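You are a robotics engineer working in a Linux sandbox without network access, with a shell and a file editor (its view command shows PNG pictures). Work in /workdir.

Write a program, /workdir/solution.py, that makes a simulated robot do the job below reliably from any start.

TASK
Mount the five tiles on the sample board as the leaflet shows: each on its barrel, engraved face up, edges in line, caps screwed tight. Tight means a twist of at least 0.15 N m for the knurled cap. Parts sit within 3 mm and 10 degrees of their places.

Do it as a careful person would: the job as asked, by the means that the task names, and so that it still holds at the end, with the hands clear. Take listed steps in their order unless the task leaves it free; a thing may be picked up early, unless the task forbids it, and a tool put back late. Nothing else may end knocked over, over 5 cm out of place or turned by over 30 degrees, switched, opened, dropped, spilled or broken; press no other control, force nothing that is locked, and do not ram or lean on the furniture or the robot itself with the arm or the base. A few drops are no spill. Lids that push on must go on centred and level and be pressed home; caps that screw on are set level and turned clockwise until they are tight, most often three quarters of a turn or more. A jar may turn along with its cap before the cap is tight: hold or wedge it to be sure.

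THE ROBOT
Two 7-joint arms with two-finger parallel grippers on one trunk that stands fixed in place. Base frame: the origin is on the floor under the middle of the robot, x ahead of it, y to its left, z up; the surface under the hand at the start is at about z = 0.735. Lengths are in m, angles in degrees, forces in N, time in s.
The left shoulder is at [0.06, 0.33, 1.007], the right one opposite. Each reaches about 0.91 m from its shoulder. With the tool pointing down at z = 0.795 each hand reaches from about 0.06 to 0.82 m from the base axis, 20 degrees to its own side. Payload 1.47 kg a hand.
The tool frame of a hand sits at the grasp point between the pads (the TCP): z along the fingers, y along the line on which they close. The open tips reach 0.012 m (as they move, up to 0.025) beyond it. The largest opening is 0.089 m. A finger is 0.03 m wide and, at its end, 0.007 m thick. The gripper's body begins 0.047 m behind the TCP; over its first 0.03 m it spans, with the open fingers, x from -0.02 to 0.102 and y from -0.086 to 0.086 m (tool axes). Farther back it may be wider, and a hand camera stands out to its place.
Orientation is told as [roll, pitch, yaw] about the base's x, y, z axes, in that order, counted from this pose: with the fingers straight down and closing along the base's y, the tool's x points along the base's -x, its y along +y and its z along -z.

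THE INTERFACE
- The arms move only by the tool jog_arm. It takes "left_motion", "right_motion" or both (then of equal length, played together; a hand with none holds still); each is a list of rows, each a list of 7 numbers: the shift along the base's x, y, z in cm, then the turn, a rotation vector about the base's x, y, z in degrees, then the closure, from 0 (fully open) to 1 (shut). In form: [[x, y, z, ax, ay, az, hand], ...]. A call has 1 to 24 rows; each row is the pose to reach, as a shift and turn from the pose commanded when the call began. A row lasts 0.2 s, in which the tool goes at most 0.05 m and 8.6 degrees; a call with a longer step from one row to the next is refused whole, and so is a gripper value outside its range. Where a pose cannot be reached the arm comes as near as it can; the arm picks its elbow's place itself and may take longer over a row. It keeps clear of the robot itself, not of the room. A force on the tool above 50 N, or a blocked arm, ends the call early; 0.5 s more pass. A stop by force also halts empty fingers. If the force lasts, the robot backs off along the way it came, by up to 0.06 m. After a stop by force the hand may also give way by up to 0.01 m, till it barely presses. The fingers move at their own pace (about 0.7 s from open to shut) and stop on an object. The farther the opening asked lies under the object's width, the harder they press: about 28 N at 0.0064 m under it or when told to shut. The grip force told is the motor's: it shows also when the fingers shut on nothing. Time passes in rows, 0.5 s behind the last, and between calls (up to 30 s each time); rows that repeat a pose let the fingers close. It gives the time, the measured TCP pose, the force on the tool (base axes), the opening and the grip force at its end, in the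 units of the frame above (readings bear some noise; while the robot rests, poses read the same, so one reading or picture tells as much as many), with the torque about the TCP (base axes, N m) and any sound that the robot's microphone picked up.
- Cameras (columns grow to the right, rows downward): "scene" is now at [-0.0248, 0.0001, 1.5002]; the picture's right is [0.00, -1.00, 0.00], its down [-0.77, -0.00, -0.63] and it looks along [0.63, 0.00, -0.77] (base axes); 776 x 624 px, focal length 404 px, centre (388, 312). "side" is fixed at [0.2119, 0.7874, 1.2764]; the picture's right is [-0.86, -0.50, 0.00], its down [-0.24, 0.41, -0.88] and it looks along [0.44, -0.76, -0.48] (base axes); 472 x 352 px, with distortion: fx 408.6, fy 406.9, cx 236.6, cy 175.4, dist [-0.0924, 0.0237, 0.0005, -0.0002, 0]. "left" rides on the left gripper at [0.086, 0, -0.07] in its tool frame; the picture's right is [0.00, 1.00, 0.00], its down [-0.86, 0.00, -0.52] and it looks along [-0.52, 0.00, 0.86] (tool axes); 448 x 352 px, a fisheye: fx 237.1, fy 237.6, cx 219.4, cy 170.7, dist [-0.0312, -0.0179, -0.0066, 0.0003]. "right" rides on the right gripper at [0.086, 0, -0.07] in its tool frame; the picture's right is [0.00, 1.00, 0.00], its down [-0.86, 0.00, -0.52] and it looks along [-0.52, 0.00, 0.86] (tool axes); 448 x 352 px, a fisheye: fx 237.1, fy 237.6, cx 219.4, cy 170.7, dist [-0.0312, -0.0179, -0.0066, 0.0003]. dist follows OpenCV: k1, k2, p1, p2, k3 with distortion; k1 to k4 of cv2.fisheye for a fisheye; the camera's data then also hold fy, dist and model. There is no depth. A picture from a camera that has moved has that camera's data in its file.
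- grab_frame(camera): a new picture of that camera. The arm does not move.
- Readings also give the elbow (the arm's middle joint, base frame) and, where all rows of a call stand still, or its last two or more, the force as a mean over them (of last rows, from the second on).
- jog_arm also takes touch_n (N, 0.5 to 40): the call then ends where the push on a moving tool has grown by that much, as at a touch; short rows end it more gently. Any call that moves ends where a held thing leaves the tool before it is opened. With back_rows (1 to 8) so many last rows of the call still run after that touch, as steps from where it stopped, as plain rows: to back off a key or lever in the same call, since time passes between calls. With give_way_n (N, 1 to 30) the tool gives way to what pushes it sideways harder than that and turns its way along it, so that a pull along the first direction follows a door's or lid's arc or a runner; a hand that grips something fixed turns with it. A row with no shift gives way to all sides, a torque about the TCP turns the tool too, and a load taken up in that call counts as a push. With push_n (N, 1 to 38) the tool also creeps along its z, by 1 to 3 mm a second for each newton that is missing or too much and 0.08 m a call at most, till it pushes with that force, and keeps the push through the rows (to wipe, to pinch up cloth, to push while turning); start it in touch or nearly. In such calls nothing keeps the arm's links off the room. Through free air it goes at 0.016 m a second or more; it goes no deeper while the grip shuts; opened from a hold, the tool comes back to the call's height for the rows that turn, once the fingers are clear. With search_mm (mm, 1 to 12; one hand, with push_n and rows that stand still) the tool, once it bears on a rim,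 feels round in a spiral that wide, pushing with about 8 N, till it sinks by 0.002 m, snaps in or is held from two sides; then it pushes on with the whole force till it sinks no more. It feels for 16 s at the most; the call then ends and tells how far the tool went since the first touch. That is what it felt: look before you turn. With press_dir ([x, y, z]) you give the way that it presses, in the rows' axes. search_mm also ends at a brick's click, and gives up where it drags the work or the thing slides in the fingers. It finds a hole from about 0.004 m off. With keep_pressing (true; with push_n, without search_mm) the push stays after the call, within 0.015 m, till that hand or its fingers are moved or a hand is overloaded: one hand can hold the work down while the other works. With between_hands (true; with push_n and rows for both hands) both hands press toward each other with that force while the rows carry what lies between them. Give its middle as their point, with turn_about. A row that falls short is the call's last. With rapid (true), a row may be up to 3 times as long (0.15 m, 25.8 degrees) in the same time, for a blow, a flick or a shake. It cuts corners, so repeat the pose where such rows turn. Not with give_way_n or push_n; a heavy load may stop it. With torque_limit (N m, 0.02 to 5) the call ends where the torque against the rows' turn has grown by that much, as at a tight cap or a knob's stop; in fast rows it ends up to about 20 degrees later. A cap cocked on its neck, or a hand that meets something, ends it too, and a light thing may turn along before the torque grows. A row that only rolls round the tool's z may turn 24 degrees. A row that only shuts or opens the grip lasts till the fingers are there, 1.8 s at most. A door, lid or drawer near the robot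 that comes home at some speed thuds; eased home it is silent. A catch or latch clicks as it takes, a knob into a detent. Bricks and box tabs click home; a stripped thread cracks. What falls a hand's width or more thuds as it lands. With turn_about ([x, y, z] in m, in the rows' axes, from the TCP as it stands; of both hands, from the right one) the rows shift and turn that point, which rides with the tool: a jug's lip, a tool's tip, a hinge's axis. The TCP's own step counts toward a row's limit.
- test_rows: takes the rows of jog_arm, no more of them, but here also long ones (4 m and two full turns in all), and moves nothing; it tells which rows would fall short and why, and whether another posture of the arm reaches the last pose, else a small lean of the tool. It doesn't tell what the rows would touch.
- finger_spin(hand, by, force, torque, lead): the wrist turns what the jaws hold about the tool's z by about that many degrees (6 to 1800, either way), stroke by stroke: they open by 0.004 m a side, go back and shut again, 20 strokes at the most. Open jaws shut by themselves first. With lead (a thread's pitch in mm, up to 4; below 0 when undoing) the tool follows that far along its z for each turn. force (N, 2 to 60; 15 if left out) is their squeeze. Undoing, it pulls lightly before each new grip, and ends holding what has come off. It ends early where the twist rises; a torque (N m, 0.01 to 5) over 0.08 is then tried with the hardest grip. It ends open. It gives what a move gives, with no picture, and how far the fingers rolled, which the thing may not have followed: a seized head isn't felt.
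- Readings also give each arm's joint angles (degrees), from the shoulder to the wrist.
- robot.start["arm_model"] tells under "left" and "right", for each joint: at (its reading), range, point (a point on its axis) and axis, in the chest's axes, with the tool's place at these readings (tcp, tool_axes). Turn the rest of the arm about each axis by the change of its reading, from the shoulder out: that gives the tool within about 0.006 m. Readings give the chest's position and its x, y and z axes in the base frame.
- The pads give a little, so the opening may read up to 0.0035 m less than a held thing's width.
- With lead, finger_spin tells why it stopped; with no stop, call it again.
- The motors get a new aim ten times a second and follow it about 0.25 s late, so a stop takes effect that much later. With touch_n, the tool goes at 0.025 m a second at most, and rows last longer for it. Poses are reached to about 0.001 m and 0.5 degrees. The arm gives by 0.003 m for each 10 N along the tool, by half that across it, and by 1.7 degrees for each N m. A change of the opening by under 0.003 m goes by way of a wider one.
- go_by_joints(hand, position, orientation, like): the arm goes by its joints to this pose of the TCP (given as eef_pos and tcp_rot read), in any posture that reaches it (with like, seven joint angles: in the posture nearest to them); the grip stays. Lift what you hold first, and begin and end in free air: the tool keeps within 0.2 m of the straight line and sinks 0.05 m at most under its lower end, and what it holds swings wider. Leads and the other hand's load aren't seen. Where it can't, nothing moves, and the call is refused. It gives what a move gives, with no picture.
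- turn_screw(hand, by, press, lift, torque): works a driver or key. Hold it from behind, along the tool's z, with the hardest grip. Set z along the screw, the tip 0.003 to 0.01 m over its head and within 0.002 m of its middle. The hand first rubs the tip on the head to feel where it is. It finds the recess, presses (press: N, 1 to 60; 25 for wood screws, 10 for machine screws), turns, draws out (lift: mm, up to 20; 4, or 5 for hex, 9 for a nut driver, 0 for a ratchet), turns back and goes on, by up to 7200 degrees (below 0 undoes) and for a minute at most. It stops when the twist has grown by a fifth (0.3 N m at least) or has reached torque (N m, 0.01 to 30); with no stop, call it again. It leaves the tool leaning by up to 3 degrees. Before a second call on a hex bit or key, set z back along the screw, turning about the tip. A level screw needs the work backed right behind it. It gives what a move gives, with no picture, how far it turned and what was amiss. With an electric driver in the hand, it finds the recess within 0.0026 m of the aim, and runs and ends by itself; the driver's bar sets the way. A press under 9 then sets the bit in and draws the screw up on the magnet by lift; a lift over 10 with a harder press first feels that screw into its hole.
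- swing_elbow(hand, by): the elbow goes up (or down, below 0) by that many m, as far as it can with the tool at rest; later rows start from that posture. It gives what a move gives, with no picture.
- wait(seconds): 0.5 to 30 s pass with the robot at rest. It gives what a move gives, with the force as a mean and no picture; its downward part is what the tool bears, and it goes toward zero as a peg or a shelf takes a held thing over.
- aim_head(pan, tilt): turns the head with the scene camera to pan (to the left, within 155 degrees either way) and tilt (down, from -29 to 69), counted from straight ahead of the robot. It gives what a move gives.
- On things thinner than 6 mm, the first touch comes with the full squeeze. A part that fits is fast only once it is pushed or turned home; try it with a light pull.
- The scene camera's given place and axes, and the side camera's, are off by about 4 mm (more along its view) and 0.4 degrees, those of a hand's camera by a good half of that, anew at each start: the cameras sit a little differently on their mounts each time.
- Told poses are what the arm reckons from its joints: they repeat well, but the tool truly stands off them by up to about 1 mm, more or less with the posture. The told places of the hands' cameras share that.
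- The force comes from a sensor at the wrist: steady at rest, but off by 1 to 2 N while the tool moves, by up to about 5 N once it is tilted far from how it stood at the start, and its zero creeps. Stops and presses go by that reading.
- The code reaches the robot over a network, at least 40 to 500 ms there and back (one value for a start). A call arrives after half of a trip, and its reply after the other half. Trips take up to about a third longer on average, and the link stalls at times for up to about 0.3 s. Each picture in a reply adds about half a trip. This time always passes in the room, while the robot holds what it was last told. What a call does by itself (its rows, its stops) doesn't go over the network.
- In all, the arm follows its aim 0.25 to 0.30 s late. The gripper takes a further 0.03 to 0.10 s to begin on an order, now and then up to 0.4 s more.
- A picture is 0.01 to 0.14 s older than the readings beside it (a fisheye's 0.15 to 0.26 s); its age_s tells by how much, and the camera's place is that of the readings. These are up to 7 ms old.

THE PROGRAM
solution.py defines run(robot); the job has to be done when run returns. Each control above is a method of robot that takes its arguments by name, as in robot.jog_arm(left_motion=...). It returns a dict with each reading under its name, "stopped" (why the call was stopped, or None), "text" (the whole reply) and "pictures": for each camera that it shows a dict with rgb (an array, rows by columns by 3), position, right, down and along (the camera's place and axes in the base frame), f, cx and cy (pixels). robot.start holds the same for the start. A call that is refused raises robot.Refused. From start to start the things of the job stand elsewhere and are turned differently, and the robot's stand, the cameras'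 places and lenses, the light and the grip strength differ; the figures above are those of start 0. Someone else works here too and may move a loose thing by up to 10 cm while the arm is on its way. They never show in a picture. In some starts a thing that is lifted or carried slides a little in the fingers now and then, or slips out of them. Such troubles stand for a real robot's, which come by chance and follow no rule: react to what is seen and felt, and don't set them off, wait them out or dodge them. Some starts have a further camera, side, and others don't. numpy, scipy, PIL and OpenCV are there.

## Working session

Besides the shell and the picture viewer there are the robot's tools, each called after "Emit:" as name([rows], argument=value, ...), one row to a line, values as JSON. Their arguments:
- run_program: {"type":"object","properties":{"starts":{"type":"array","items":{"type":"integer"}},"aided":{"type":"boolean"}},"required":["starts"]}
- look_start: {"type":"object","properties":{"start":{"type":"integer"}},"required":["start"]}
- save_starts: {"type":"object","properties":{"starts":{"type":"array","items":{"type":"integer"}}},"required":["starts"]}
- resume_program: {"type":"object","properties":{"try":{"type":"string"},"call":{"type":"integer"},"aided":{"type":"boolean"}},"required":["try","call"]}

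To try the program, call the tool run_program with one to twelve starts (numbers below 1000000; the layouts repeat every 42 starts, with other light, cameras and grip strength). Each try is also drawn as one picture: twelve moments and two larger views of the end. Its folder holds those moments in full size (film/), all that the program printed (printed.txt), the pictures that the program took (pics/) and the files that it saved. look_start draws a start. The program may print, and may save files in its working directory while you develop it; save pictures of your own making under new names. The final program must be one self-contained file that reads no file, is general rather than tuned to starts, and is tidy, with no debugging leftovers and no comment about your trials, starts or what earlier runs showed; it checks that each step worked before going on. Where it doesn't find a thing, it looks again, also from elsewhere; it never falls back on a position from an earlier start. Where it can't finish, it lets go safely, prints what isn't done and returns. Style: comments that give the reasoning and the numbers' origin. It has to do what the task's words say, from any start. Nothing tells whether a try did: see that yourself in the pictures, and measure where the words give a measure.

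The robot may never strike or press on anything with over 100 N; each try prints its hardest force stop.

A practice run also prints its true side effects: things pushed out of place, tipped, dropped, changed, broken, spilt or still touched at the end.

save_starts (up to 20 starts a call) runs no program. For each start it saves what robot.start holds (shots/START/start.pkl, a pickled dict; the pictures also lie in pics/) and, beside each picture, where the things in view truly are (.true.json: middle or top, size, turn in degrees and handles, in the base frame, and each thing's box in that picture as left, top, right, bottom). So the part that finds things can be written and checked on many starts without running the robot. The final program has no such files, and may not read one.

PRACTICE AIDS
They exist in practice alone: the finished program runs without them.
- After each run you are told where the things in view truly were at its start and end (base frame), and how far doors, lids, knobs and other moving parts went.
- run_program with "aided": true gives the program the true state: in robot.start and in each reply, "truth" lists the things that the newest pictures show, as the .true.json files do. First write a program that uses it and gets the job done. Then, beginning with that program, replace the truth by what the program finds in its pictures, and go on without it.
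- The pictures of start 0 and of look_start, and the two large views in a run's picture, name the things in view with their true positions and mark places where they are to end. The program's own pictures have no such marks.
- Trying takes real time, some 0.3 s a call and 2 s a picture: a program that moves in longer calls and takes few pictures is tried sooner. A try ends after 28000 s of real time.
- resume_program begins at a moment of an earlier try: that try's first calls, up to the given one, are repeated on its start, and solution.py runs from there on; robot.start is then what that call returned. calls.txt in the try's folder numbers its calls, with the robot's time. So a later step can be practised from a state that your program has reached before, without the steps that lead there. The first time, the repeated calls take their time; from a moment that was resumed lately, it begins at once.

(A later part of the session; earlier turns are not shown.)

```bash
cd /workdir; cat src/e_bench.py src/f_screw.py src/z_dbg.py
```

```text
FRONT, BACK = TILES[:3], TILES[3:]


def seat_height(kind, stud):
    """The height of a part's underside once it is mounted."""
    barrel = HEIGHT["short barrel" if stud in FRONT else "tall barrel"]
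    return BOARD_TOP + (barrel + 0.008 if kind == "cap" else barrel if kind in TILES else 0)


def tip_height(stud):
    return seat_height("cap", stud) + 0.007


class Bench:
    """What is known of the table and the things on it, and where a hand has room among them."""

    def __init__(self):
        self.board = self.survey = None
        self.loose = []      # parts that stand on the table
        self.unclear = []    # places where a part should have stood and none was recognised
        self.mounted = []    # pairs of kind and stud

    def stud(self, name):
        return placed(STUDS[name], self.board)

    def seated(self, kind, stud):
        return Part(kind, self.stud(stud), self.board[2], seat_height(kind, stud))

    def on_studs(self):
        return [self.seated(*step) for step in self.mounted]

    def enter(self, parts, reach=0.02):
        """Lists newly seen parts; they replace what was listed at their places, unless that is the surer."""
        for new in parts:
            old = [p for p in self.loose if norm(p.xy - new.xy) < reach]
            if new.sure or all(p.kind is None for p in old):
                self.loose = [p for p in self.loose if p not in old] + [new]
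            if new.sure:
                self.unclear = [p for p in self.unclear if norm(p.xy - new.xy) > reach]

    def parts_in(self, views, centre, half):
        return [p for p in parts_in_views(views, centre, half)
                if self.survey.open_table(p.xy, self.board, 0.005) and board_distance(p.xy, self.board) > p.radius]

    def leaflet_gap(self, points):
        behind, beside = np.moveaxis(turned(points[..., :2] - self.survey.leaflet[:2], -self.survey.leaflet[2]), -1, 0)
        return np.maximum(0.4 * (points[..., 2] - TABLE) - behind, abs(beside) - self.survey.leaflet_half - 0.01)

    def gaps(self, points, parts):
        """For each point, its distance from the leaflet, the other big things, the board and the given parts."""
        xy, z = points[:, :2], points[:, 2]
        solids = [(self.survey.at(self.survey.to_clutter, xy), TABLE + 0.03), (board_distance(xy, self.board), BOARD_TOP)]
        solids += [(part.distance(xy), part.top) for part in parts]
        return np.min([self.leaflet_gap(points), *(np.maximum(gap, z - top) for gap, top in solids if top > z.min())], 0)

    def bears(self, xy, z):
        """For each point, whether the table, the board or a mounted part has its top face there."""
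        off_board = board_distance(xy, self.board)
        faces = [(-off_board, TABLE), (off_board, BOARD_TOP)] + [(p.distance(xy), p.top) for p in self.on_studs()]
        return np.any([(outside < 0.005) & (abs(z - top) < 0.003) for outside, top in faces], 0)

    def room(self, points, part=None):
        """For each point, its distance from all that is known to be there, one part left aside."""
        others = [p for p in self.loose + self.unclear + self.on_studs() if part is None or norm(p.xy - part.xy) > 0.008]
        studs = [np.maximum(norm(points[:, :2] - self.stud(name)) - 0.008, points[:, 2] - tip_height(name)) for name in STUDS]
        return np.min([self.gaps(points, others), *studs], 0)

    def clearance(self, tcp, heading, lean, width, part=None):
        """The least gap round a hand that is opened for this width."""
        return self.room(tcp + hand_points(width + 0.012) @ tool_axes(heading, lean).T, part).min()

    def way_out(self, part):
        """The shift of 5 cm that leads a part through the most room and does not end at the table's edge."""
        def merit(way):
            path = at_height(part.xy + np.linspace(way / 5, way, 5), part.foot + 0.003)
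            return self.room(path, part).clip(max=0.04).sum() - (self.survey.at(self.survey.to_edge, part.xy + way) < 0.04)

        return max(0.05 * direction(np.arange(0, 360, 15)), key=merit)

    def best_grip(self, arm, part, leans):
        """The gap, heading and lean of the roomiest grip on a standing part; all None if it is out of reach."""
        bearing = arm.bearing(part.xy)
        swings = wrap(part.yaw + np.arange(0, 360, 60) - bearing) if part.kind in TILES else np.arange(-130, 131, 10)
        options = []
        for swing in swings[abs(swings) <= 135]:
            heading = bearing + swing
            usable = [lean for lean in leans if arm.can_grip(part.kind, part.xy, heading, lean)]
            for lean in usable[:9:4]:
                tcp = at_height(part.xy, TABLE) + grip_offset(part.kind, heading, lean)
                gap = self.clearance(tcp, heading, lean, WIDTH[part.kind], part)
                options.append((min(gap, 0.010) - 2e-5 * abs(swing) - 2e-4 * lean, gap, heading, lean))
        return max(options, default=(None,) * 4)[1:]

    def awkward_grips(self, arms, part):
        """Grips on a part in any attitude, as gap, arm, TCP, heading, lean and width, the best first."""
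        tile = part.kind in TILES
        lying = not tile and abs(part.axis[2]) < 0.85
        options = []
        for arm in arms:
            for turn in range(0, 360, 60 if tile else 90 if lying else 20):
                heading = part.yaw + turn
                swing = abs(wrap(heading - arm.bearing(part.xy)))
                width = HEIGHT[part.kind] if lying and turn % 180 else WIDTH[part.kind]
                askew = abs(part.axis[:2] @ direction(heading + 90)) if width == WIDTH[part.kind] else abs(part.axis[2])
                leans = [lean for lean in LEANS if arm.can_grip(part.kind, part.xy, heading, lean)][:1]
                tipping = TIPPING[tile][0]
                if (turn == 0 if lying else part.axis[2] < 0) and arm.can_grip(part.kind, part.xy, heading, tipping):
                    leans.append(tipping)
                for lean in leans if swing <= 130 else ():
                    shifted = []
                    for shift in (0,) if lean else (0, -0.01, 0.01):
                        tcp = at_height(part.xy + shift * direction(heading), part.foot) + grip_offset(part.kind, heading, lean)
                        gap = self.clearance(tcp, heading, lean, width, part)
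                        merit = (min(gap, 0.005) + 0.004 * (lean < 0 < gap) - 2e-4 * max(lean, 0) - 0.015 * askew
                                 - 0.2 * abs(shift) - 1e-5 * swing - 0.001 * arm.parked)
                        shifted.append((merit, gap, arm, tcp, heading, lean, width))
                    options.append(max(shifted, key=lambda option: option[0]))
        return [option[1:] for option in sorted(options, key=lambda option: -option[0])]

    def free_spot(self, part, goal, suits):
        """A bare spot on the table, not far off the way from the part's place to the goal, that passes a test."""
        spots = np.mgrid[0.3:0.8:0.015, -0.4:0.6:0.015].reshape(2, -1).T
        room = np.min([board_distance(spots, self.board), self.survey.at(self.survey.to_clutter, spots) - 0.06,
                       self.survey.at(self.survey.to_edge, spots) - 0.01]
                      + [norm(spots - p.xy) - p.radius for p in self.loose + self.unclear], 0) - part.radius
        merit = np.minimum(room, 0.05) - 0.03 * (norm(spots - part.xy) + norm(spots - goal))
        for i in np.argsort(-merit):
            if room[i] > 0.012 and suits(spots[i]):
                return spots[i]
        raise Setback("no free spot on the table")

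    def mounting_leans(self, arms, kind, stud):
        """The arms that serve a stud with the least lean, and that lean."""
        leans = {arm: arm.least_lean(kind, self.stud(stud), 60 if kind == "cap" else 32) for arm in arms}
        least = min((lean for lean in leans.values() if lean is not None), default=None)
        if least is None:
            raise Setback("the stud is out of reach")
        return [arm for arm in arms if leans[arm] == least], least

    def hand_fits(self, arm, kind, stud, heading, lean):
        tcp = at_height(self.stud(stud), seat_height(kind, stud)) + grip_offset(kind, heading, lean)
        points = tcp + hand_points(WIDTH[kind] + 0.012) @ tool_axes(heading, lean).T
        return arm.can_grip(kind, self.stud(stud), heading, lean) and self.leaflet_gap(points).min() > 0.01

    def mounting_turn(self, arm, kind, stud, lean):
        """The heading over a stud, counted from the board's long axis."""
        bearing = arm.bearing(self.stud(stud))
        swings = wrap(self.board[2] + np.arange(0, 360, 60 if kind in TILES else 10) - bearing)
        swings = [s for s in swings if all(abs(s - turn) <= 125 and self.hand_fits(arm, kind, stud, bearing + s - turn, lean)
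                                           for turn in ((0, 30, 60) if kind == "cap" else (0,)))]
        if not swings:
            raise Setback("the hand does not fit over the stud")
        swing = min(swings, key=lambda s: abs(direction(bearing + s - self.board[2])[0]) + 0.002 * abs(s - 30 * (kind == "cap")))
        return bearing + swing - self.board[2]


TIGHT = 0.15
PITCH = 0.001
RUN_DOWN = 1450


class Screwing:
    """Turns one cap on its stud, stroke by stroke; `turned` counts the degrees clockwise since it was set on."""

    def __init__(self, bench, stud):
        self.bench, self.stud = bench, stud
        self.turned, self.tight = 0.0, False
        self.arm = self.lean = self.axis = self.low = self.high = None

    def begin(self, arm, lean):
        """Finds the range of swings that the hand has; it either holds the cap or hovers over it."""
        self.arm, self.lean = arm, lean
        self.axis = (arm.position + arm.axes @ arm.offset)[:2] if arm.held else self.bench.stud(self.stud)
        arm.held = None
        bearing = arm.bearing(self.axis)
        self.low = self.high = self.swing
        while self.low > -136 and self.bench.hand_fits(arm, "cap", self.stud, bearing + self.low - 5, lean):
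            self.low -= 5
        while self.high < 136 and self.bench.hand_fits(arm, "cap", self.stud, bearing + self.high + 5, lean):
            self.high += 5

    @property
    def swing(self):
        return wrap(self.arm.heading - self.arm.bearing(self.axis))

    def roll(self, swing, pitch=0.0, **options):
        """Turns the hand about the stud, to a swing; returns whether it was stopped."""
        while abs(swing - self.swing) > 2:
            step = 8 if self.lean else 23
            angle = np.clip(swing - self.swing, -24 * step, 24 * step)
            count = int(np.ceil(abs(angle) / step))
            if self.lean:
                options["turn_about"] = [*(self.axis - self.arm.position[:2]).tolist(), 0.0]
            if self.arm.jog([[0, 0, a / 360 * pitch, 0, 0, a] for a in np.linspace(0, angle, count + 1)[1:]], **options):
                return True
            if count < 24:
                break
        return False

    def grip_place(self):
        rise = max((RUN_DOWN - self.turned) / 360 * PITCH, 0.0015)
        return at_height(self.axis, seat_height("cap", self.stud) + rise) + grip_offset("cap", self.arm.heading, self.lean)

    def regrip(self, swing):
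        """Takes hold anew at a swing; returns the moment that the sensor tells with the fingers open."""
        arm = self.arm
        if arm.closure == 1:
            arm.let_go()
        arm.go(self.grip_place() + 0.009 * UP, lean=self.lean)
        if self.roll(swing):
            raise Setback("the hand was stopped while turning back")
        arm.go(self.grip_place(), lean=self.lean)
        zero = arm.read("moment")[2]
        arm.grip(0)
        if abs(arm.width - WIDTH["cap"]) > 0.003:
            self.bench.mounted.remove(("cap", self.stud))
            raise Slip("cap", self.axis, self.axis)
        return zero

    def turn(self, angle, pitch=PITCH, **options):
        """Turns the cap by an angle, clockwise above 0; returns whether a stop ended that."""
        start, end = (self.high, self.low) if angle > 0 else (self.low, self.high)
        goal = self.turned + angle
        while abs(goal - self.turned) > 15:
            if self.arm.closure < 1 or abs(self.swing - end) < 30:
                self.regrip(start)
            before = self.swing
            stopped = self.roll(np.clip(before - (goal - self.turned), self.low, self.high), pitch, **options)
            self.turned += before - self.swing
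            dbg('turn', self.stud, round(self.turned), self.arm.read('wrist_force'), self.low, self.high, stopped)  #DBG
            if stopped:
                return True
            if abs(before - self.swing) < 5:
                raise Setback("the hand does not turn")
        return False

    def twist(self):
        """The greatest clockwise twist that the cap bears before the pads slip over its corners."""
        zero, most = self.regrip(self.high), 0.0
        for _ in range(12):
            self.roll(self.swing - 3)
            (dx, dy), (fx, fy, _) = self.arm.position[:2] - self.axis, self.arm.read("wrist_force")
            most = max(most, self.arm.read("moment")[2] - zero + dx * fy - dy * fx)
            if most >= TIGHT + 0.05:
                break
        dbg('TWIST', self.stud, round(self.turned), most)  #DBG
        return most

    def tighten(self):
        while self.turn(RUN_DOWN + 540 - self.turned, torque_limit=0.1) and self.turned < RUN_DOWN - 250:
            if self.twist() > 0.1:
                self.take_off("the cap has jammed on its way down")
            self.turned += 36
        dbg('DOWN', self.stud, round(self.turned))  #DBG
        twists = []
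        while len(twists) < 2 and max(twists, default=0) < TIGHT + 0.05:
            self.turn(700, pitch=0)
            self.turned = RUN_DOWN
            twists.append(self.twist())
        if max(twists) < 0.05:
            self.take_off("the cap does not take its thread")
        if max(twists) < TIGHT:
            raise Setback("the cap does not get tight")
        self.tight = True

    def loosen(self):
        self.tight = False
        self.turn(-200)

    def take_off(self, why):
        """Unscrews the cap, so that it can be set on anew."""
        arm = self.arm
        self.turn(-self.turned - 360)
        self.turned = 0.0
        if not arm.touch_down(arm.position + 0.008 * UP, 3, step=0.002):
            self.bench.mounted.remove(("cap", self.stud))
            arm.take(Part("cap", self.axis, foot=tip_height(self.stud) + 0.005), WIDTH["cap"])
        raise Setback(why)


_T = [0.0]
def _f(x):
    if isinstance(x, (float, np.floating)): return '%.3f' % x
    if isinstance(x, np.ndarray): return '[' + ' '.join(('%.4f' if abs(x).max() < 1.2 else '%.2f') % v for v in x.ravel()) + ']'
    if isinstance(x, (list, tuple)): return '(' + ', '.join(_f(v) for v in x) + ')'
    return str(x)
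def dbg(*a): print('%.1f' % _T[0], *[_f(x) for x in a])
def note(arm, *a):
    r = arm.reply; _T[0] = r['time']
    print('   . %.1f' % r['time'], arm.side[0], *a, _f(arm.position), 'h%.0f l%.1f' % (arm.heading, arm.lean), 'w%.4f' % arm.width, 'F', r[arm.side + '_wrist_force'], 'Mz', r[arm.side + '_moment'][2], 'J7', r[arm.side + '_joint angles'][6], r['stopped'] or '')
_R = []; _N = [0]; _TR = [None]
class Spy:
    def __init__(s, r): s.r = r
    def __getattr__(s, k): return getattr(s.r, k)
    def grab_frame(s, **k):
        r = s.r.grab_frame(**k); _N[0] += 1; _TR[0] = r.get('truth'); _R.append(dict(tag='pic', pic=_N[0] - 1, t=_T[0], truth=_TR[0])); return r
def rec(tag, **k): _R.append(dict(tag=tag, pic=_N[0] - 1, t=_T[0], **k))
def finish():
    import pickle; pickle.dump(_R, open('rec.pkl', 'wb')); print(' ' * 4000)
def hook(job): pass
```

```bash
cd /workdir; cat src/b_fit.py src/b_prism.py src/c_see.py src/c_stray.py; cat dev/hook0.py dev/mkhook.py dev/ev.sh
```

```text
def find_edges(view, points, normals, reach, to_table):
    """The strongest colour step within `reach` of each outline point, across the outline."""
    pixels = view.project(points)
    along = view.project(points + at_height(turned(normals, 90) * 1e-3, 0)) - pixels
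    along /= norm(along)[:, None] + 1e-9
    across = turned(along, 90)
    per_mm = np.sum((view.project(points + at_height(normals * 1e-3, 0)) - pixels) * across, 1)
    across *= np.sign(per_mm)[:, None]
    width = np.clip(abs(per_mm) * reach * 1e3, 1.5, 14)
    s = np.arange(-width.max() - 3, width.max() + 3, 0.25)
    lines = pixels[:, None] + s[:, None] * across[:, None]
    samples = [view.pixels(lines + k * along[:, None]) for k in (-1, 0, 1)]
    profile, usable = sum(rgb for rgb, _ in samples) / 3, samples[1][1]
    slope = ndi.gaussian_filter1d(profile, 2.5, axis=1, order=1)
    if to_table and usable[:, 0].any():
        inside = profile[usable[:, 0], 0] + 1
        slope = 3 * (slope[..., 2] - np.median(inside[:, 2] / inside[:, 0]) * slope[..., 0])
    else:
        slope = norm(slope)
    top = (slope == ndi.maximum_filter1d(slope, 3, axis=1)) & (abs(s) <= width[:, None])
    best = np.argmax(slope * top * (1 - 0.5 * (s / width[:, None]) ** 2), 1).clip(8, len(s) - 9)
    each = np.arange(len(points))
    before, peak, after = (slope[each, best + k] for k in (-1, 0, 1))
    offset = s[best] + 0.125 * (before - after) / np.minimum(before - 2 * peak + after, -1e-6)
    seen = usable[each, np.argmin(abs(s))] & usable[each, best - 8] & usable[each, best + 8]
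    return pixels + offset[:, None] * across, across, seen, seen & top[each, best] & (peak > 0.5)


class Fit:
    """An outline laid onto the edges in one or more views."""

    def __init__(self, views, outline, pose, z, reaches, spread, board=False):
        self.outline, self.z = outline, z
        spread = np.r_[spread, np.zeros(11 - len(spread))]
        free = spread > 0
        first = np.r_[pose, np.zeros(8)]
        state = first.copy()
        step = np.zeros(free.sum())

        def misfits(step):
            state[free] = first[free] + step * spread[free]
            found = []
            for view, (pixels, across, _, good) in zip(views, edges):
                if free[5]:
                    view.correct(state[5:])
                found.append(np.sum((view.project(self.points(state)[good]) - pixels[good]) * across[good], 1))
            return np.concatenate(found)

        for reach in reaches:
            points, normals = self.points(state), turned(outline[1], state[2])
            edges = [find_edges(view, points, normals, reach, board) for view in views]
            if board:
                for view, (_, _, seen, good) in zip(views, edges):
                    away = np.sum((points - view.place)[:, :2] * normals, 1) > 0
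                    seen &= away
                    good &= away
            soft = 400 * reach
            result = least_squares(lambda step: np.r_[soft * np.arctan(misfits(step) / soft), step], step)
            step = result.x
            off = misfits(step)
        self.pose, self.grown, self.raised, self.fix = state[:3], state[3], state[4], state[5:]
        self.seen = sum(e[2].sum() for e in edges)
        self.agree = np.sum(abs(off) < 0.8) / max(self.seen, 1)
        self.doubt = np.sqrt(np.diag(np.linalg.inv(result.jac.T @ result.jac))[:2]) * spread[:2]

    def points(self, state):
        return at_height(placed(self.outline[0] + state[3] * self.outline[1], state), self.z + state[4])


class Prism:
    """A part as a wire frame that can be laid into views in any attitude.

    A pose is a row of six: the part's middle, the azimuth and tilt of its axis, and its turn about that axis.
    """

    def __init__(self, kind):
        self.half = 0.0058 if kind == "cap" else HEIGHT[kind] / 2
        angles = np.arange(0, 360, 15.0)
        rim = direction(angles) * WIDTH[kind] / 2
        if kind in TILES:
            rim /= np.cos(np.radians(angles % 60 - 30))[:, None]
        self.corners = np.array([at_height(rim, z) for z in (self.half, 0, -self.half)])
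        side = turned(np.roll(rim, -1, 0) - rim, -90)
        self.normals = at_height(side / norm(side)[:, None], 0)

    @staticmethod
    def axes(poses):
        return Rotation.from_euler("ZYZ", poses[..., 3:], degrees=True).as_matrix()

    def depth(self, poses):
        """How far the part reaches below its middle."""
        return -np.min(self.axes(poses)[..., 2, :] @ self.corners.reshape(-1, 3).T, -1)

    def score(self, views, poses, blur=1.0):
        """For each pose, the mean edge strength along the lines that the views would show of it."""
        axes, scores = self.axes(poses), []
        points = poses[:, None, :3] + self.corners.reshape(-1, 3) @ axes.transpose(0, 2, 1)
        for view in views:
            eye = np.einsum("ni,nij->nj", view.place - poses[:, :3], axes)
            side = eye @ self.normals.T > np.sum(self.normals * self.corners[1], 1)
            rims = [(side ^ face) + 0.4 * (side & face) for face in (eye[:, 2:] > self.half, eye[:, 2:] < -self.half)]
            flanks = side ^ np.roll(side, 1, 1)
            top, waist, bottom = view.project(points).astype(np.float32).reshape(-1, 3, 24, 2).swapaxes(0, 1)
            start = np.hstack([top, bottom, top, bottom])
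            end = np.hstack([np.roll(top, -1, 1), np.roll(bottom, -1, 1), waist, waist])
            (du, dv), (u, v) = np.moveaxis(end - start, -1, 0), np.moveaxis(end + start, -1, 0) / 2
            length = np.hypot(du, dv) + 1e-6
            weight = np.hstack([*rims, flanks, flanks]) * length
            cos, sin, usable = np.moveaxis(cv2.remap(view.edges(blur), u, v, cv2.INTER_LINEAR), -1, 0)
            along = (cos * (dv * dv - du * du) - 2 * sin * du * dv) / length ** 2
            scores.append(np.sum(weight * (along + 0.25 * (1 - usable)), 1) / weight.sum(1))
        return np.mean(scores, 0)


TILE_SHADES = {"white": (0.35, 0.38, -0.01), "beige": (0.10, 0.85, 0.07), "black": (-0.92, 0.38, -0.03),
               "red": (-0.63, 1.30, -0.52), "teal": (-0.50, -0.42, 0.33), None: (0, 0, 0)}
RIM = {"short barrel": 0.0119, "tall barrel": 0.0119, "cap": 0.0105}


class Part:
    """`foot` is the height of the underside, `axis` the way that the face which belongs on top looks."""

    def __init__(self, kind, xy, yaw=0.0, foot=TABLE, axis=UP):
        self.kind, self.xy, self.yaw, self.foot, self.axis = kind, np.array(xy, float), yaw, foot, axis
        self.top = foot + HEIGHT[kind]
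        self.radius = 0.031 if kind in TILES else 0.012
        self.sure = False

    def distance(self, xy):
        if self.kind in TILES:
            return np.max(abs((xy - self.xy) @ direction(self.yaw + np.array([30, 90, 150])).T), -1) - 0.027
        return norm(xy - self.xy) - self.radius

    def hull(self):
        angles = self.yaw + np.arange(0, 360, 60 if self.kind in TILES else 20)
        return np.vstack([at_height(self.xy + (self.radius + 0.002) * direction(angles), z) for z in (self.foot, self.top)])


def ring(view, xy, radii, z):
    """Shades in 36 directions round a point, each the median over the radii."""
    rgb, usable = view.sample(at_height(xy + np.array(radii)[:, None, None] * direction(np.arange(0, 360, 10)), z))
    return shades(np.median(rgb, 0)), usable.all(0)


def contrast(view, xy, inner, outer, z, quantile=0.5):
    (inside, a), (outside, b) = ring(view, xy, inner, z), ring(view, xy, outer, z)
    return np.quantile((inside - outside)[a & b], quantile, 0) if np.sum(a & b) >= 12 else np.zeros(3)


def tile_shades(view, xy):
    return contrast(view, xy, np.arange(0.008, 0.025, 0.002), (0.039, 0.041, 0.043), TABLE + 0.008)


def tile_colour(seen):
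    return min(TILE_SHADES, key=lambda name: norm((seen - TILE_SHADES[name]) * (0.5, 1, 2)))


def board_distance(xy, board):
    return np.max(abs(turned(xy - board[:2], -board[2])) - BOARD_HALF, -1)


def lettering_in_front(view, board):
    """How much brighter the front margin is than the back one, where the lettering would be."""
    x, y = np.meshgrid(np.linspace(-0.08, 0.08, 80), np.linspace(0.048, 0.060, 7))
    bright = []
    for side in (-1, 1):
        rgb, usable = view.sample(at_height(placed(np.stack([x, side * y], -1), board), BOARD_TOP))
        strip = np.where(usable, shades(rgb)[..., 0], np.nan)[:, usable.all(0)]
        bright.append(np.median(np.ptp(strip, axis=0)) if strip.size else 0)
    return bright[0] - bright[1]


class Survey:
    """The table as the head camera shows it."""

    def __init__(self, view):
        self.view = view
        self.plan = plan = Plan(view, (0.70, 0.1), (0.46, 0.85), 0.002, TABLE + 0.006)
        tint = cv2.GaussianBlur(shades(plan.rgb)[..., 1:], (0, 0), 1.5)
        middle = plan.usable & (abs(plan.xy - (0.6, 0.1)) < (0.2, 0.45)).all(-1)
        usual = np.median(tint[middle], 0)
        for _ in range(2):
            alike = plan.usable & (norm(tint - usual) < 0.13) & (plan.rgb.min(-1) < 235)
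            self.bare = self.largest(ndi.binary_opening(alike, iterations=2))
            weight = self.bare.astype(np.float32)[..., None]
            usual = cv2.blur(tint * weight, (61, 61)) / (cv2.blur(weight, (61, 61))[..., None] + 1e-6)
        self.warmer, self.greener = np.moveaxis(tint - np.where(usual == 0, np.median(tint[middle], 0), usual), -1, 0)
        table = np.zeros(self.bare.shape, np.uint8)
        cv2.fillConvexPoly(table, cv2.convexHull(cv2.findNonZero(self.bare.astype(np.uint8))), 1)
        self.table = table > 0

    @staticmethod
    def largest(mask):
        labels, count = ndi.label(mask)
        return labels == 1 + np.argmax(np.bincount(labels.ravel(), minlength=2)[1:])

    def at(self, image, xy):
        column, row = np.moveaxis((np.asarray(xy) - self.plan.xy[0, 0]) / self.plan.step, -1, 0)
        return ndi.map_coordinates(image, [np.atleast_1d(row), np.atleast_1d(column)], order=0,
                                   mode="nearest").reshape(np.shape(row))

    def find_board(self):
        plan = Plan(self.view, (0.62, 0.1), (0.42, 0.6), 0.003, BOARD_TOP, blur=1.3)
        score, yaw = plan.match(BOARD_OUTLINE, range(0, 180, 3))
        points, normals = BOARD_OUTLINE
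        for i in plan.peaks(score, 0.45, 0.03):
            pose = np.r_[plan.xy[i], yaw[i]]
            inside, outside = (self.at(self.bare, placed(points + d * normals, pose)).mean() for d in (-0.02, 0.025))
            if inside < 0.1 and outside > 0.6:
                pose = Fit([self.view], BOARD_OUTLINE, pose, BOARD_TOP, (0.008, 0.004), (0.01, 0.01, 3), True).pose
                return pose + (0, 0, 180 * (lettering_in_front(self.view, pose) < 0))
        return None

    def map_room(self, board):
        """Finds the leaflet's foot and the distance of every spot to the big things and the table's edge."""
        off_board = board_distance(self.plan.xy, board) > 0.03
        covered = ndi.binary_fill_holes(self.table & ~self.bare & off_board).astype(np.uint8)
        big = cv2.morphologyEx(covered, cv2.MORPH_OPEN, cv2.getStructuringElement(cv2.MORPH_ELLIPSE, (45, 45)))
        big = cv2.dilate(big, np.ones((15, 15), np.uint8)) & covered
        self.to_clutter = cv2.distanceTransform(1 - big, cv2.DIST_L2, 5) * self.plan.step
        self.to_edge = (ndi.distance_transform_edt(self.table) - ndi.distance_transform_edt(~self.table)) * self.plan.step
        paper = ndi.binary_opening((big > 0) & (self.greener < 0.08), iterations=5)
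        hull = cv2.convexHull(cv2.findNonZero(self.largest(paper).astype(np.uint8)))
        corners = cv2.approxPolyDP(hull, 6, True)[:, 0] * self.plan.step + self.plan.xy[0, 0]
        sides = zip(corners, np.roll(corners, 1, 0))
        a, b = max(sides, key=lambda s: abs(s[1][1] - s[0][1]) * ((s[0][0] + s[1][0]) / 2 < corners[:, 0].mean()))
        self.leaflet = np.r_[(a + b) / 2, wrap(np.degrees(np.arctan2(*(b - a)[::-1])) - 90, 180)]
        self.leaflet_half = max(norm(b - a) / 2, 0.21)

    def open_table(self, xy, board, margin):
        return ((self.at(self.to_clutter, xy) > margin) & (self.at(self.to_edge, xy) > -0.025)
                & (board_distance(xy, board) > margin))

    def find_parts(self, board):
        plan, parts = self.plan, []
        score, yaw = plan.match(TILE_OUTLINE, range(0, 60, 10))
        for i in plan.peaks(score, 0.5, 0.02):
            colour = self.open_table(plan.xy[i], board, 0.015) and tile_colour(tile_shades(self.view, plan.xy[i]))
            if colour and all(p.kind != colour and norm(p.xy - plan.xy[i]) > 0.045 for p in parts):
                parts.append(Part(colour, plan.xy[i], yaw[i]))
        spots = self.warmer - ndi.grey_opening(self.warmer, size=21)
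        for i in plan.peaks(cv2.GaussianBlur(spots, (0, 0), 2), 0.08, 0.012):
            xy = plan.xy[i] + (self.view.place[:2] - plan.xy[i]) * 0.012 / (self.view.place[2] - TABLE)
            alone = max(self.at(self.bare, plan.xy[i] + circle_outline(r)[0]).mean() for r in (0.02, 0.026)) > 0.5
            if alone and self.to_edge[i] > 0.015 and self.open_table(plan.xy[i], board, 0.006) and all(
                    norm(p.xy - plan.xy[i]) > p.radius + 0.004 and norm(p.xy - xy) > 0.02 for p in parts):
                parts.append(Part(None, xy))
        return parts


def engraving(view, pose, z):
    """How strongly a tile's face varies across the hexagons round its middle, and along them."""
    rings = np.arange(0.35, 0.9, 0.02)[:, None, None] * TILE_OUTLINE[0]
    bright = shades(view.sample(at_height(placed(rings, pose), z))[0])[..., 0]
    fine = bright - cv2.GaussianBlur(bright, (0, 0), 1.5, sigmaY=4)
    lines = np.median(fine, 1, keepdims=True)
    return lines.std(), np.median([sector.std() for sector in np.array_split(fine - lines, 6, 1)])


def identify_tile(views, xy, yaw):
    z, seen = TABLE + 0.008, tile_shades(views[-1], xy)
    colour = tile_colour(seen)
    if colour is None:
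        return None
    fit = Fit(views, TILE_OUTLINE, [*xy, yaw], z, (0.003, 0.002, 0.0012), (0.005, 0.005, 5, 0.0003, 0.001))
    lines, marks = engraving(views[-1], fit.pose, z + fit.raised)
    engraved = marks > 0.05 or lines > 0.01
    dbg('  tile', colour, fit.pose, 'agree', fit.agree, fit.seen, 'raised', fit.raised * 1e3, 'lines', lines, 'marks', marks)  #DBG
    if fit.agree < (0.6 if engraved else 0.8):
        return None
    if engraved and colour in ("white", "beige"):
        colour = "beige" if np.sum([marks > 0.06, seen[1] > 0.55, seen[2] > 0.03]) >= 2 else "white"
    return Part(colour, fit.pose[:2], fit.pose[2], axis=UP if engraved else -UP)


def identify_round(views, xy):
    """`xy` is where the last view puts the part's top if that is 14 mm high; the other views tell the true height."""
    eye, standing, lying = views[-1].place, {}, 0
    shifts = np.mgrid[-3:3.1:0.75, -3:3.1:0.75, -1.5:1.6:1.5, :1, :1, :1].reshape(6, -1).T * 0.001
    attitudes = np.mgrid[-6:6.1:1.5, -6:6.1:1.5, :1, :180:15, 90:91, :1].reshape(6, -1).T * (0.001, 0.001, 0, 1, 1, 0)
    for kind in RIM:
        prism, z = Prism(kind), TABLE + HEIGHT[kind]
        top = eye[:2] + (xy - eye[:2]) * (eye[2] - z) / (eye[2] - TABLE - 0.014)
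        poses = np.r_[top, z - prism.half, 0, 0, 0] + shifts
        scores = prism.score(views, poses)
        standing[kind] = scores.max(), poses[scores.argmax(), :2]
        lying = max(lying, prism.score(views, np.r_[xy, TABLE + WIDTH[kind] / 2, 0, 0, 0] + attitudes).max())
    kind = max(standing, key=lambda k: standing[k][0])
    score, xy = standing[kind]
    fit = Fit(views, circle_outline(RIM[kind]), [*xy, 0], TABLE + HEIGHT[kind], (0.0015, 0.001), (0.005, 0.005, 0, 0.001, 0.001))
    xy, z = fit.pose[:2], fit.z + fit.raised
    spokes = np.arange(0.0005, 0.0056, 0.0005)[:, None, None] * direction(np.arange(0, 360, 15))
    rough = max((np.ptp(shades(rgb)[..., 0].mean(1)) for rgb, usable in
                 (view.sample(at_height(xy + spokes, z)) for view in views) if usable.all()), default=None)
    dbg('  round', xy, kind, np.array([s[0] for s in standing.values()]), 'lying', lying, 'r', (RIM[kind] + fit.grown) * 1e3, 'raised', fit.raised * 1e3, 'rough', rough)  #DBG
    if score < max(lying + 0.04, 0.35) or rough is None:
        return None
    plain = score > max(lying + 0.1, 0.5)
    if kind != "tall barrel" and rough < (0.6 if plain else 0.15):
        return Part("cap", xy)
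    if not plain:
        return None
    if kind == "tall barrel":
        return Part(kind, xy)
    return Part("short barrel", xy) if RIM[kind] + fit.grown > 0.0113 else Part("cap", xy, axis=-UP)


def parts_in_views(views, centre, half):
    """The parts that stand on the table round a point; they are sought in the last view and tested in all."""
    view, parts = views[-1], []

    def candidates(plan, score, apart):
        for i in plan.peaks(score, 0.55, apart):
            if abs(plan.xy[i] - centre).max() <= half and all(p.distance(plan.xy[i]) > 0.006 for p in parts if p):
                yield i

    plan = Plan(view, centre, half + 0.035, 0.001, TABLE + 0.008)
    score, yaw = plan.match(TILE_OUTLINE, range(0, 60, 5))
    for i in candidates(plan, score, 0.03):
        parts.append(identify_tile(views, plan.xy[i], yaw[i]))
    z = TABLE + 0.014
    plan = Plan(view, centre, half + 0.035, 0.001, z)
    score = np.max([plan.match(circle_outline(r))[0] for r in (0.0105, 0.0119, 0.013)], 0)
    for i in candidates(plan, score, 0.006):
        if contrast(view, plan.xy[i], (0.006, 0.007, 0.008, 0.009), (0.016, 0.018, 0.020), z, 0.75)[1] > 0.1:
            parts.append(identify_round(views, plan.xy[i]))
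    return [p for p in parts if p]


def find_stray(views, kind, centre, half, allowed, bears):
    """A dropped part in whatever attitude it came to rest, or None; `allowed` tells which poses count."""
    prism, random, count = Prism(kind), np.random.default_rng(0), 30000
    floors = (TABLE, TABLE, BOARD_TOP, BOARD_TOP, BOARD_TOP + 0.022, BOARD_TOP + 0.036)
    tilts = (0, 12, 22) if kind in TILES else (0, 40, 90, 90)
    poses = np.c_[centre + random.uniform(-half, half, (count, 2)), random.choice(floors, count),
                  random.uniform(0, 360, count), random.choice(tilts, count), random.uniform(0, 60, count)]
    poses[:, 2] += prism.depth(poses)
    for spread in (4, 3, 3, 2, 2, 1.5, 1.5, 1, 1, 0.7, 0.5, 0.4):
        underside = poses[:, 2] - prism.depth(poses)
        borne = np.where(poses[:, 4] % 90 == 0, bears(poses[:, :2], underside), underside > TABLE - 0.003)
        poses = poses[borne & allowed(poses[:, :3])]
        if not len(poses):
            return None
        propped = poses[:, 4] % 90 != 0
        scores = prism.score(views, poses, 2.0 if spread >= 2 else 1.0) - 0.06 * propped
        order = np.argsort(-scores)
        # The best pose of each cell breeds, so that one lucky guess does not crowd out the others.
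        cells = np.round(poses[order][:, [0, 1, 2, 4]] / (0.004, 0.004, 0.004, 30))
        best = order[np.sort(np.unique(cells, axis=0, return_index=True)[1])]
        score, pose = scores[best[0]], poses[best[0]]
        parents = best[(random.random(2000) ** 2 * min(len(best), 50 * spread)).astype(int)]
        noise = random.normal(size=(2000, 6)) * spread * random.random((2000, 1)) * (0.001, 0.001, 0.001, 8, 3, 2)
        noise[:, 4] *= propped[parents]
        noise[:, 5] -= noise[:, 3]
        poses = np.r_[poses[best[:100]], poses[parents] + noise]
    dbg('  stray', kind, 'score', score, pose[:3], pose[3:])  #DBG
    if score < (0.42 if kind == "cap" else 0.46):
        return None
    axes = prism.axes(pose)
    foot = pose[2] - min(prism.depth(pose), 0.009) - 0.001
    return Part(kind, pose[:2], azimuth(axes[:, 0 if kind in TILES else 2]), max(foot, TABLE), axes[:, 2])
def hook(job):
    robot=job.robot
    b=[t for t in robot.start['truth'] if 'board' in t['name']]
    if not b or not any(norm(np.array(b[0]['centre'][:2])-c)<0.004 for c in DROP_BOARDS): return
    rng=np.random.default_rng(int(abs(robot.start['left_eef_pos'][0])*1e4+robot.start['pictures']['scene']['rgb'][::50,::50].sum()))
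    todo=set(map(tuple,[STEPS[rng.integers(3)],STEPS[3+rng.integers(2)],STEPS[5+rng.integers(3)],STEPS[8+rng.integers(2)],STEPS[10],STEPS[11],STEPS[13]]))
    print('DROP MODE',todo); shift={STEPS[rng.integers(15)]}
    def no_screw(self): self.tight=True
    Screwing.tighten=no_screw
    plain=job.set_on
    def set_on(arm,stud,lean):
        kind=arm.held.kind
        if (kind,stud) in shift:
            shift.clear(); d=np.r_[0.04*direction(rng.random()*360),rng.normal()*4]; job.bench.board=job.bench.board+d; dbg('BOARD SHIFT',d)
        if (kind,stud) in todo:
            todo.remove((kind,stud)); xy=job.bench.stud(stud)
            heading=job.bench.board[2]+job.bench.mounting_turn(arm,kind,stud,lean)
            goal=at_height(xy-0.03*direction(heading)*rng.random(),AIM-0.03*rng.random())
            start=arm.aim; t=min(rng.random()*1.25,1); arm.held=None
            if t<1:
                n=int(max(norm(goal-start)/0.045,3))+1; k=int(t*n)
                arm.reply=robot.jog_arm(**{arm.side+'_motion':[[*(100*(goal-start)*(i+1)/n).tolist(),0,0,0,1.0 if i<k else 1-(WIDTH[kind]+0.02)/WIDEST] for i in range(n)]}); arm.aim=arm.position
            else:
                arm.go(goal,heading,lean); arm.grip(WIDTH[kind]+0.02)
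            robot.wait(seconds=2); robot.grab_frame(camera='scene')
            name={'cap':'knurled cap'}.get(kind,kind+' tile' if kind in TILES else kind)
            dbg('DROPPED',kind,'t',t,[(x['centre'],x['tilt']) for x in _TR[0] if x['name']==name and not any(norm(np.array(x['centre'][:2])-p.xy)<0.015 and (p.kind==kind or p.kind is None) for p in job.bench.loose+job.bench.on_studs())])
            raise Slip(kind,start,arm.position)
        plain(arm,stud,lean)
    job.set_on=set_on
"""usage: mkhook.py start start ...  -> dev/hook.py; in these starts the harness opens the fingers on the way (practice only)"""
import sys,json,glob
C=[]
for s in sys.argv[1:]:
    f=glob.glob(f'/workdir/shots/{int(s)%42}/pics/*scene.true.json')[0]
    C.append([t for t in json.load(open(f))['things'] if 'board' in t['name']][0]['centre'][:2])
open('/workdir/dev/hook.py','w').write('DROP_BOARDS=%r\n'%C+open('/workdir/dev/hook0.py').read())
#!/bin/sh
# events of a run: ev.sh RUN [from-time] [to-time]
grep -v '^   \.' /workdir/runs/$1/printed.txt | grep -v -E '^[0-9.]+ (track|SEAT|SEEN|INSERT|STEP|turn|look|pick|EXAMINE|calib|stock)|^Setback|  round|  tile |^ *$' | awk -v a=${2:-0} -v b=${3:-99999} '!(/stray/ && match($0,/score [0-9.]+/) && substr($0,RSTART+6,RLENGTH-6)+0<0.42) && (!($1+0>0) || ($1+0>=a && $1+0<=b))' | cut -c1-${W:-175}
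```

```bash
cd /workdir; for r in 128 138; do echo == $r; sh dev/ev.sh 023_start$r | tail -22; done
```

```text
== 128
DROP MODE {('short barrel', 'white'), ('beige', 'beige'), ('teal', 'teal'), ('cap', 'beige'), ('cap', 'white'), ('tall barrel', 'teal'), ('cap', 'red')}
68.8 DROPPED short barrel t 0.452 (((0.486, 0.122, 0.750), 0))
68.8 SETBACK the short barrel has slipped out of the fingers
163.5 SETBACK the fingers did not close on the short barrel
281.9   stray short barrel score 0.562 [0.4856 0.1218 0.7486] [79.45 1.84 -29.50]
281.9 GRASP left short barrel [0.4856 0.1218] 0.740 [0.0059 0.0316 0.9995] swing 5.516 lean 0 width 0.024 gap 0.056
296.2 put down short barrel [0.4800 0.1250] lean 0 above 8.364
303.0   stray short barrel score 0.450 [0.4810 0.1237 0.7450] [313.27 0.00 51.64]
430.9   stray short barrel score 0.625 [0.6806 0.5500 0.7593] [156.25 21.18 90.93]
430.9 GRASP left short barrel [0.6806 0.5500] 0.749 [-0.3307 0.1455 0.9325] swing -43.263 lean 0 width 0.024 gap 0.058
445.8 put down short barrel [0.6750 0.5450] lean 0 above 16.679
445.8 SETBACK something lies on the spot
451.7 put down short barrel [0.6150 0.5900] lean 0 above 16.579
451.7 SETBACK something lies on the spot
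457.6 put down short barrel [0.6000 0.5150] lean 0 above 16.379
457.6 SETBACK something lies on the spot
463.6 put down short barrel [0.6600 0.4700] lean 0 above 16.279
463.6 SETBACK something lies on the spot
469.5 put down short barrel [0.6000 0.4250] lean 0 above 16.279
469.5 SETBACK something lies on the spot
Not done: short barrel on the black tile's stud, tall barrel on the red tile's stud, tall barrel on the teal tile's stud, white on the white tile's stud, beige on the beige ti
== 138
525.5 DRAG red [0.5083 0.1246] 0.749 [-0.0000 0.0000 1.0000] way [0.0129 0.0483] touched True 7.458
528.1   dragged [13.01 47.67 7.36] [-0.70 -0.60 2.50]
534.9   stray red score 0.766 [0.5168 0.1835 0.7477] [102.82 21.66 -25.91]
543.1 DRAG red [0.5168 0.1835] 0.738 [-0.0819 0.3599 0.9294] way [-0.0129 0.0483] touched True 16.737
545.7   dragged [-13.09 48.36 1.34] [0.1000 -0.3000 -0.7000]
551.7   stray red score 0.774 [0.5164 0.1855 0.7467] [98.85 20.38 97.68]
551.7 GRASP left red [0.5164 0.1855] 0.737 [-0.0536 0.3441 0.9374] swing -86.382 lean 0 width 0.054 gap -0.008
560.8   touch above 6.988
571.3 SETBACK the red has slipped out of the fingers
585.3 GRASP left red [0.5401 0.2463] 0.735 [-0.0000 -0.0000 -1.0000] swing 1.212 lean -22 width 0.054 gap 0.018
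600.5 put down red [0.6450 0.3950] lean 80 above 69.916
600.5 SETBACK something lies on the spot
605.2 put down red [0.5550 0.2900] lean 80 above 40.416
605.2 SETBACK something lies on the spot
610.1 put down red [0.4950 0.3650] lean 80 above 29.016
610.1 SETBACK something lies on the spot
617.4 SETBACK the left arm fell short
623.2 SETBACK the left arm fell short
629.0 SETBACK the left arm fell short
634.8 SETBACK the left arm fell short
640.6 SETBACK the left arm fell short
Not done: red on the red tile's stud, teal on the teal tile's stud, cap on the white tile's stud, cap on the beige tile's stud, cap on the black tile's stud, cap on the red ti
```

```bash
cd /workdir; for r in 132 141; do echo == $r; sh dev/ev.sh 023_start$r | tail -25; done
```

```text
== 132
1117.2 GRASP left teal [0.4697 0.3390] 0.735 [0.0000 0.0000 1.0000] swing -41.350 lean 0 width 0.054 gap 0.028
1137.3 put down teal [0.5250 0.4100] lean 0 above 1.946
1193.5 DROPPED cap t 0.893 (((0.560, 0.281, 0.780), 18))
1193.5 SETBACK the cap has slipped out of the fingers
1298.3 SEARCH sink -3.404 err [-4.40 -0.63] relative [-4.34 -0.96]
1335.5 GRASP left white [0.5495 0.2761] 0.763 [0.0000 0.0000 1.0000] swing -46.081 lean 0 width 0.054 gap 0.023
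1351.3 SETBACK the white tile had turned out of line
1386.6 DROPPED cap t 0.814 (((0.607, 0.269, 0.756), 180), ((-0.208, 1.083, 0.011), 90))
1386.6 SETBACK the cap has slipped out of the fingers
1452.6   stray cap score 0.755 [0.6071 0.2692 0.7555] [251.00 0.00 57.49]
1452.6 GRASP left cap [0.6071 0.2692] 0.749 [0.0000 0.0000 1.0000] swing 26.340 lean 0 width 0.022 gap 0.005
1471.4 put down cap [0.6900 0.2750] lean 0 above 1.640
1483.3 GRASP left cap [0.6899 0.2753] 0.735 [-0.0000 -0.0000 -1.0000] swing 4.962 lean -10 width 0.022 gap 0.027
1502.0 put down cap [0.6900 0.3950] lean 70 above 3.465
1520.4   stray cap score 0.518 [0.6811 0.3953 0.7429] [184.55 90.00 8.42]
1520.4 GRASP left cap [0.6811 0.3953] 0.735 [0.9968 0.0794 0.0000] swing -1.450 lean -10 width 0.022 gap 0.021
1541.7 put down cap [0.6750 0.3950] lean 70 above 0.763
1593.6 SEARCH sink 3.788 err [1.0946 -0.2041] relative [1.1069 -0.1210]
1614.8 BOARD SHIFT [-0.03 0.03 11.71]
1617.8 SETBACK the board has moved
1626.4 put down cap [0.6450 0.3650] lean 0 above 1.231
1693.6 DROPPED cap t 0.310 (((0.693, 0.459, 0.742), 0), ((-0.313, 1.208, 0.011), 90))
1693.6 SETBACK the cap has slipped out of the fingers
Giving up: no cap is to be found
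Not done: cap on the teal tile's stud
== 141
431.3 SETBACK the hand does not fit over the stud
436.6 put down tall barrel [0.6150 0.5000] lean 0 above 1.066
458.4 SETBACK the board has moved
466.0 put down tall barrel [0.6300 0.3200] lean 3 above 2.515
523.7 DROPPED white t 0.941 (((0.636, 0.214, 0.753), 0))
523.7 SETBACK the white has slipped out of the fingers
539.7   stray white score 0.585 [0.6353 0.2147 0.7541] [64.08 0.00 79.69]
539.7 GRASP left white [0.6353 0.2147] 0.749 [0.0000 0.0000 1.0000] swing 35.107 lean 0 width 0.054 gap 0.024
556.1 put down white [0.5250 0.2150] lean 0 above 2.046
607.0 SETBACK the beige has slipped out of the fingers
637.3 GRASP right beige [0.4772 -0.0133] 0.735 [-0.0000 -0.0000 -1.0000] swing 0.349 lean -22 width 0.054 gap 0.020
653.7 put down beige [0.5250 0.0350] lean 80 above 21.316
653.7 SETBACK something lies on the spot
659.6 put down beige [0.5250 0.1400] lean 80 above 21.616
659.6 SETBACK something lies on the spot
665.7 put down beige [0.5250 -0.0550] lean 80 above 21.416
665.7 SETBACK something lies on the spot
671.6 put down beige [0.6150 -0.1450] lean 80 above 21.316
671.6 SETBACK something lies on the spot
678.2 put down beige [0.5100 -0.2950] lean 80 above 9.416
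687.0 SETBACK the right arm fell short
693.4 SETBACK the right arm fell short
699.8 SETBACK the right arm fell short
706.6 SETBACK the right arm fell short
Not done: beige on the beige tile's stud, black on the black tile's stud, red on the red tile's stud, teal on the teal tile's stud, cap on the white tile's stud, cap on the be
```

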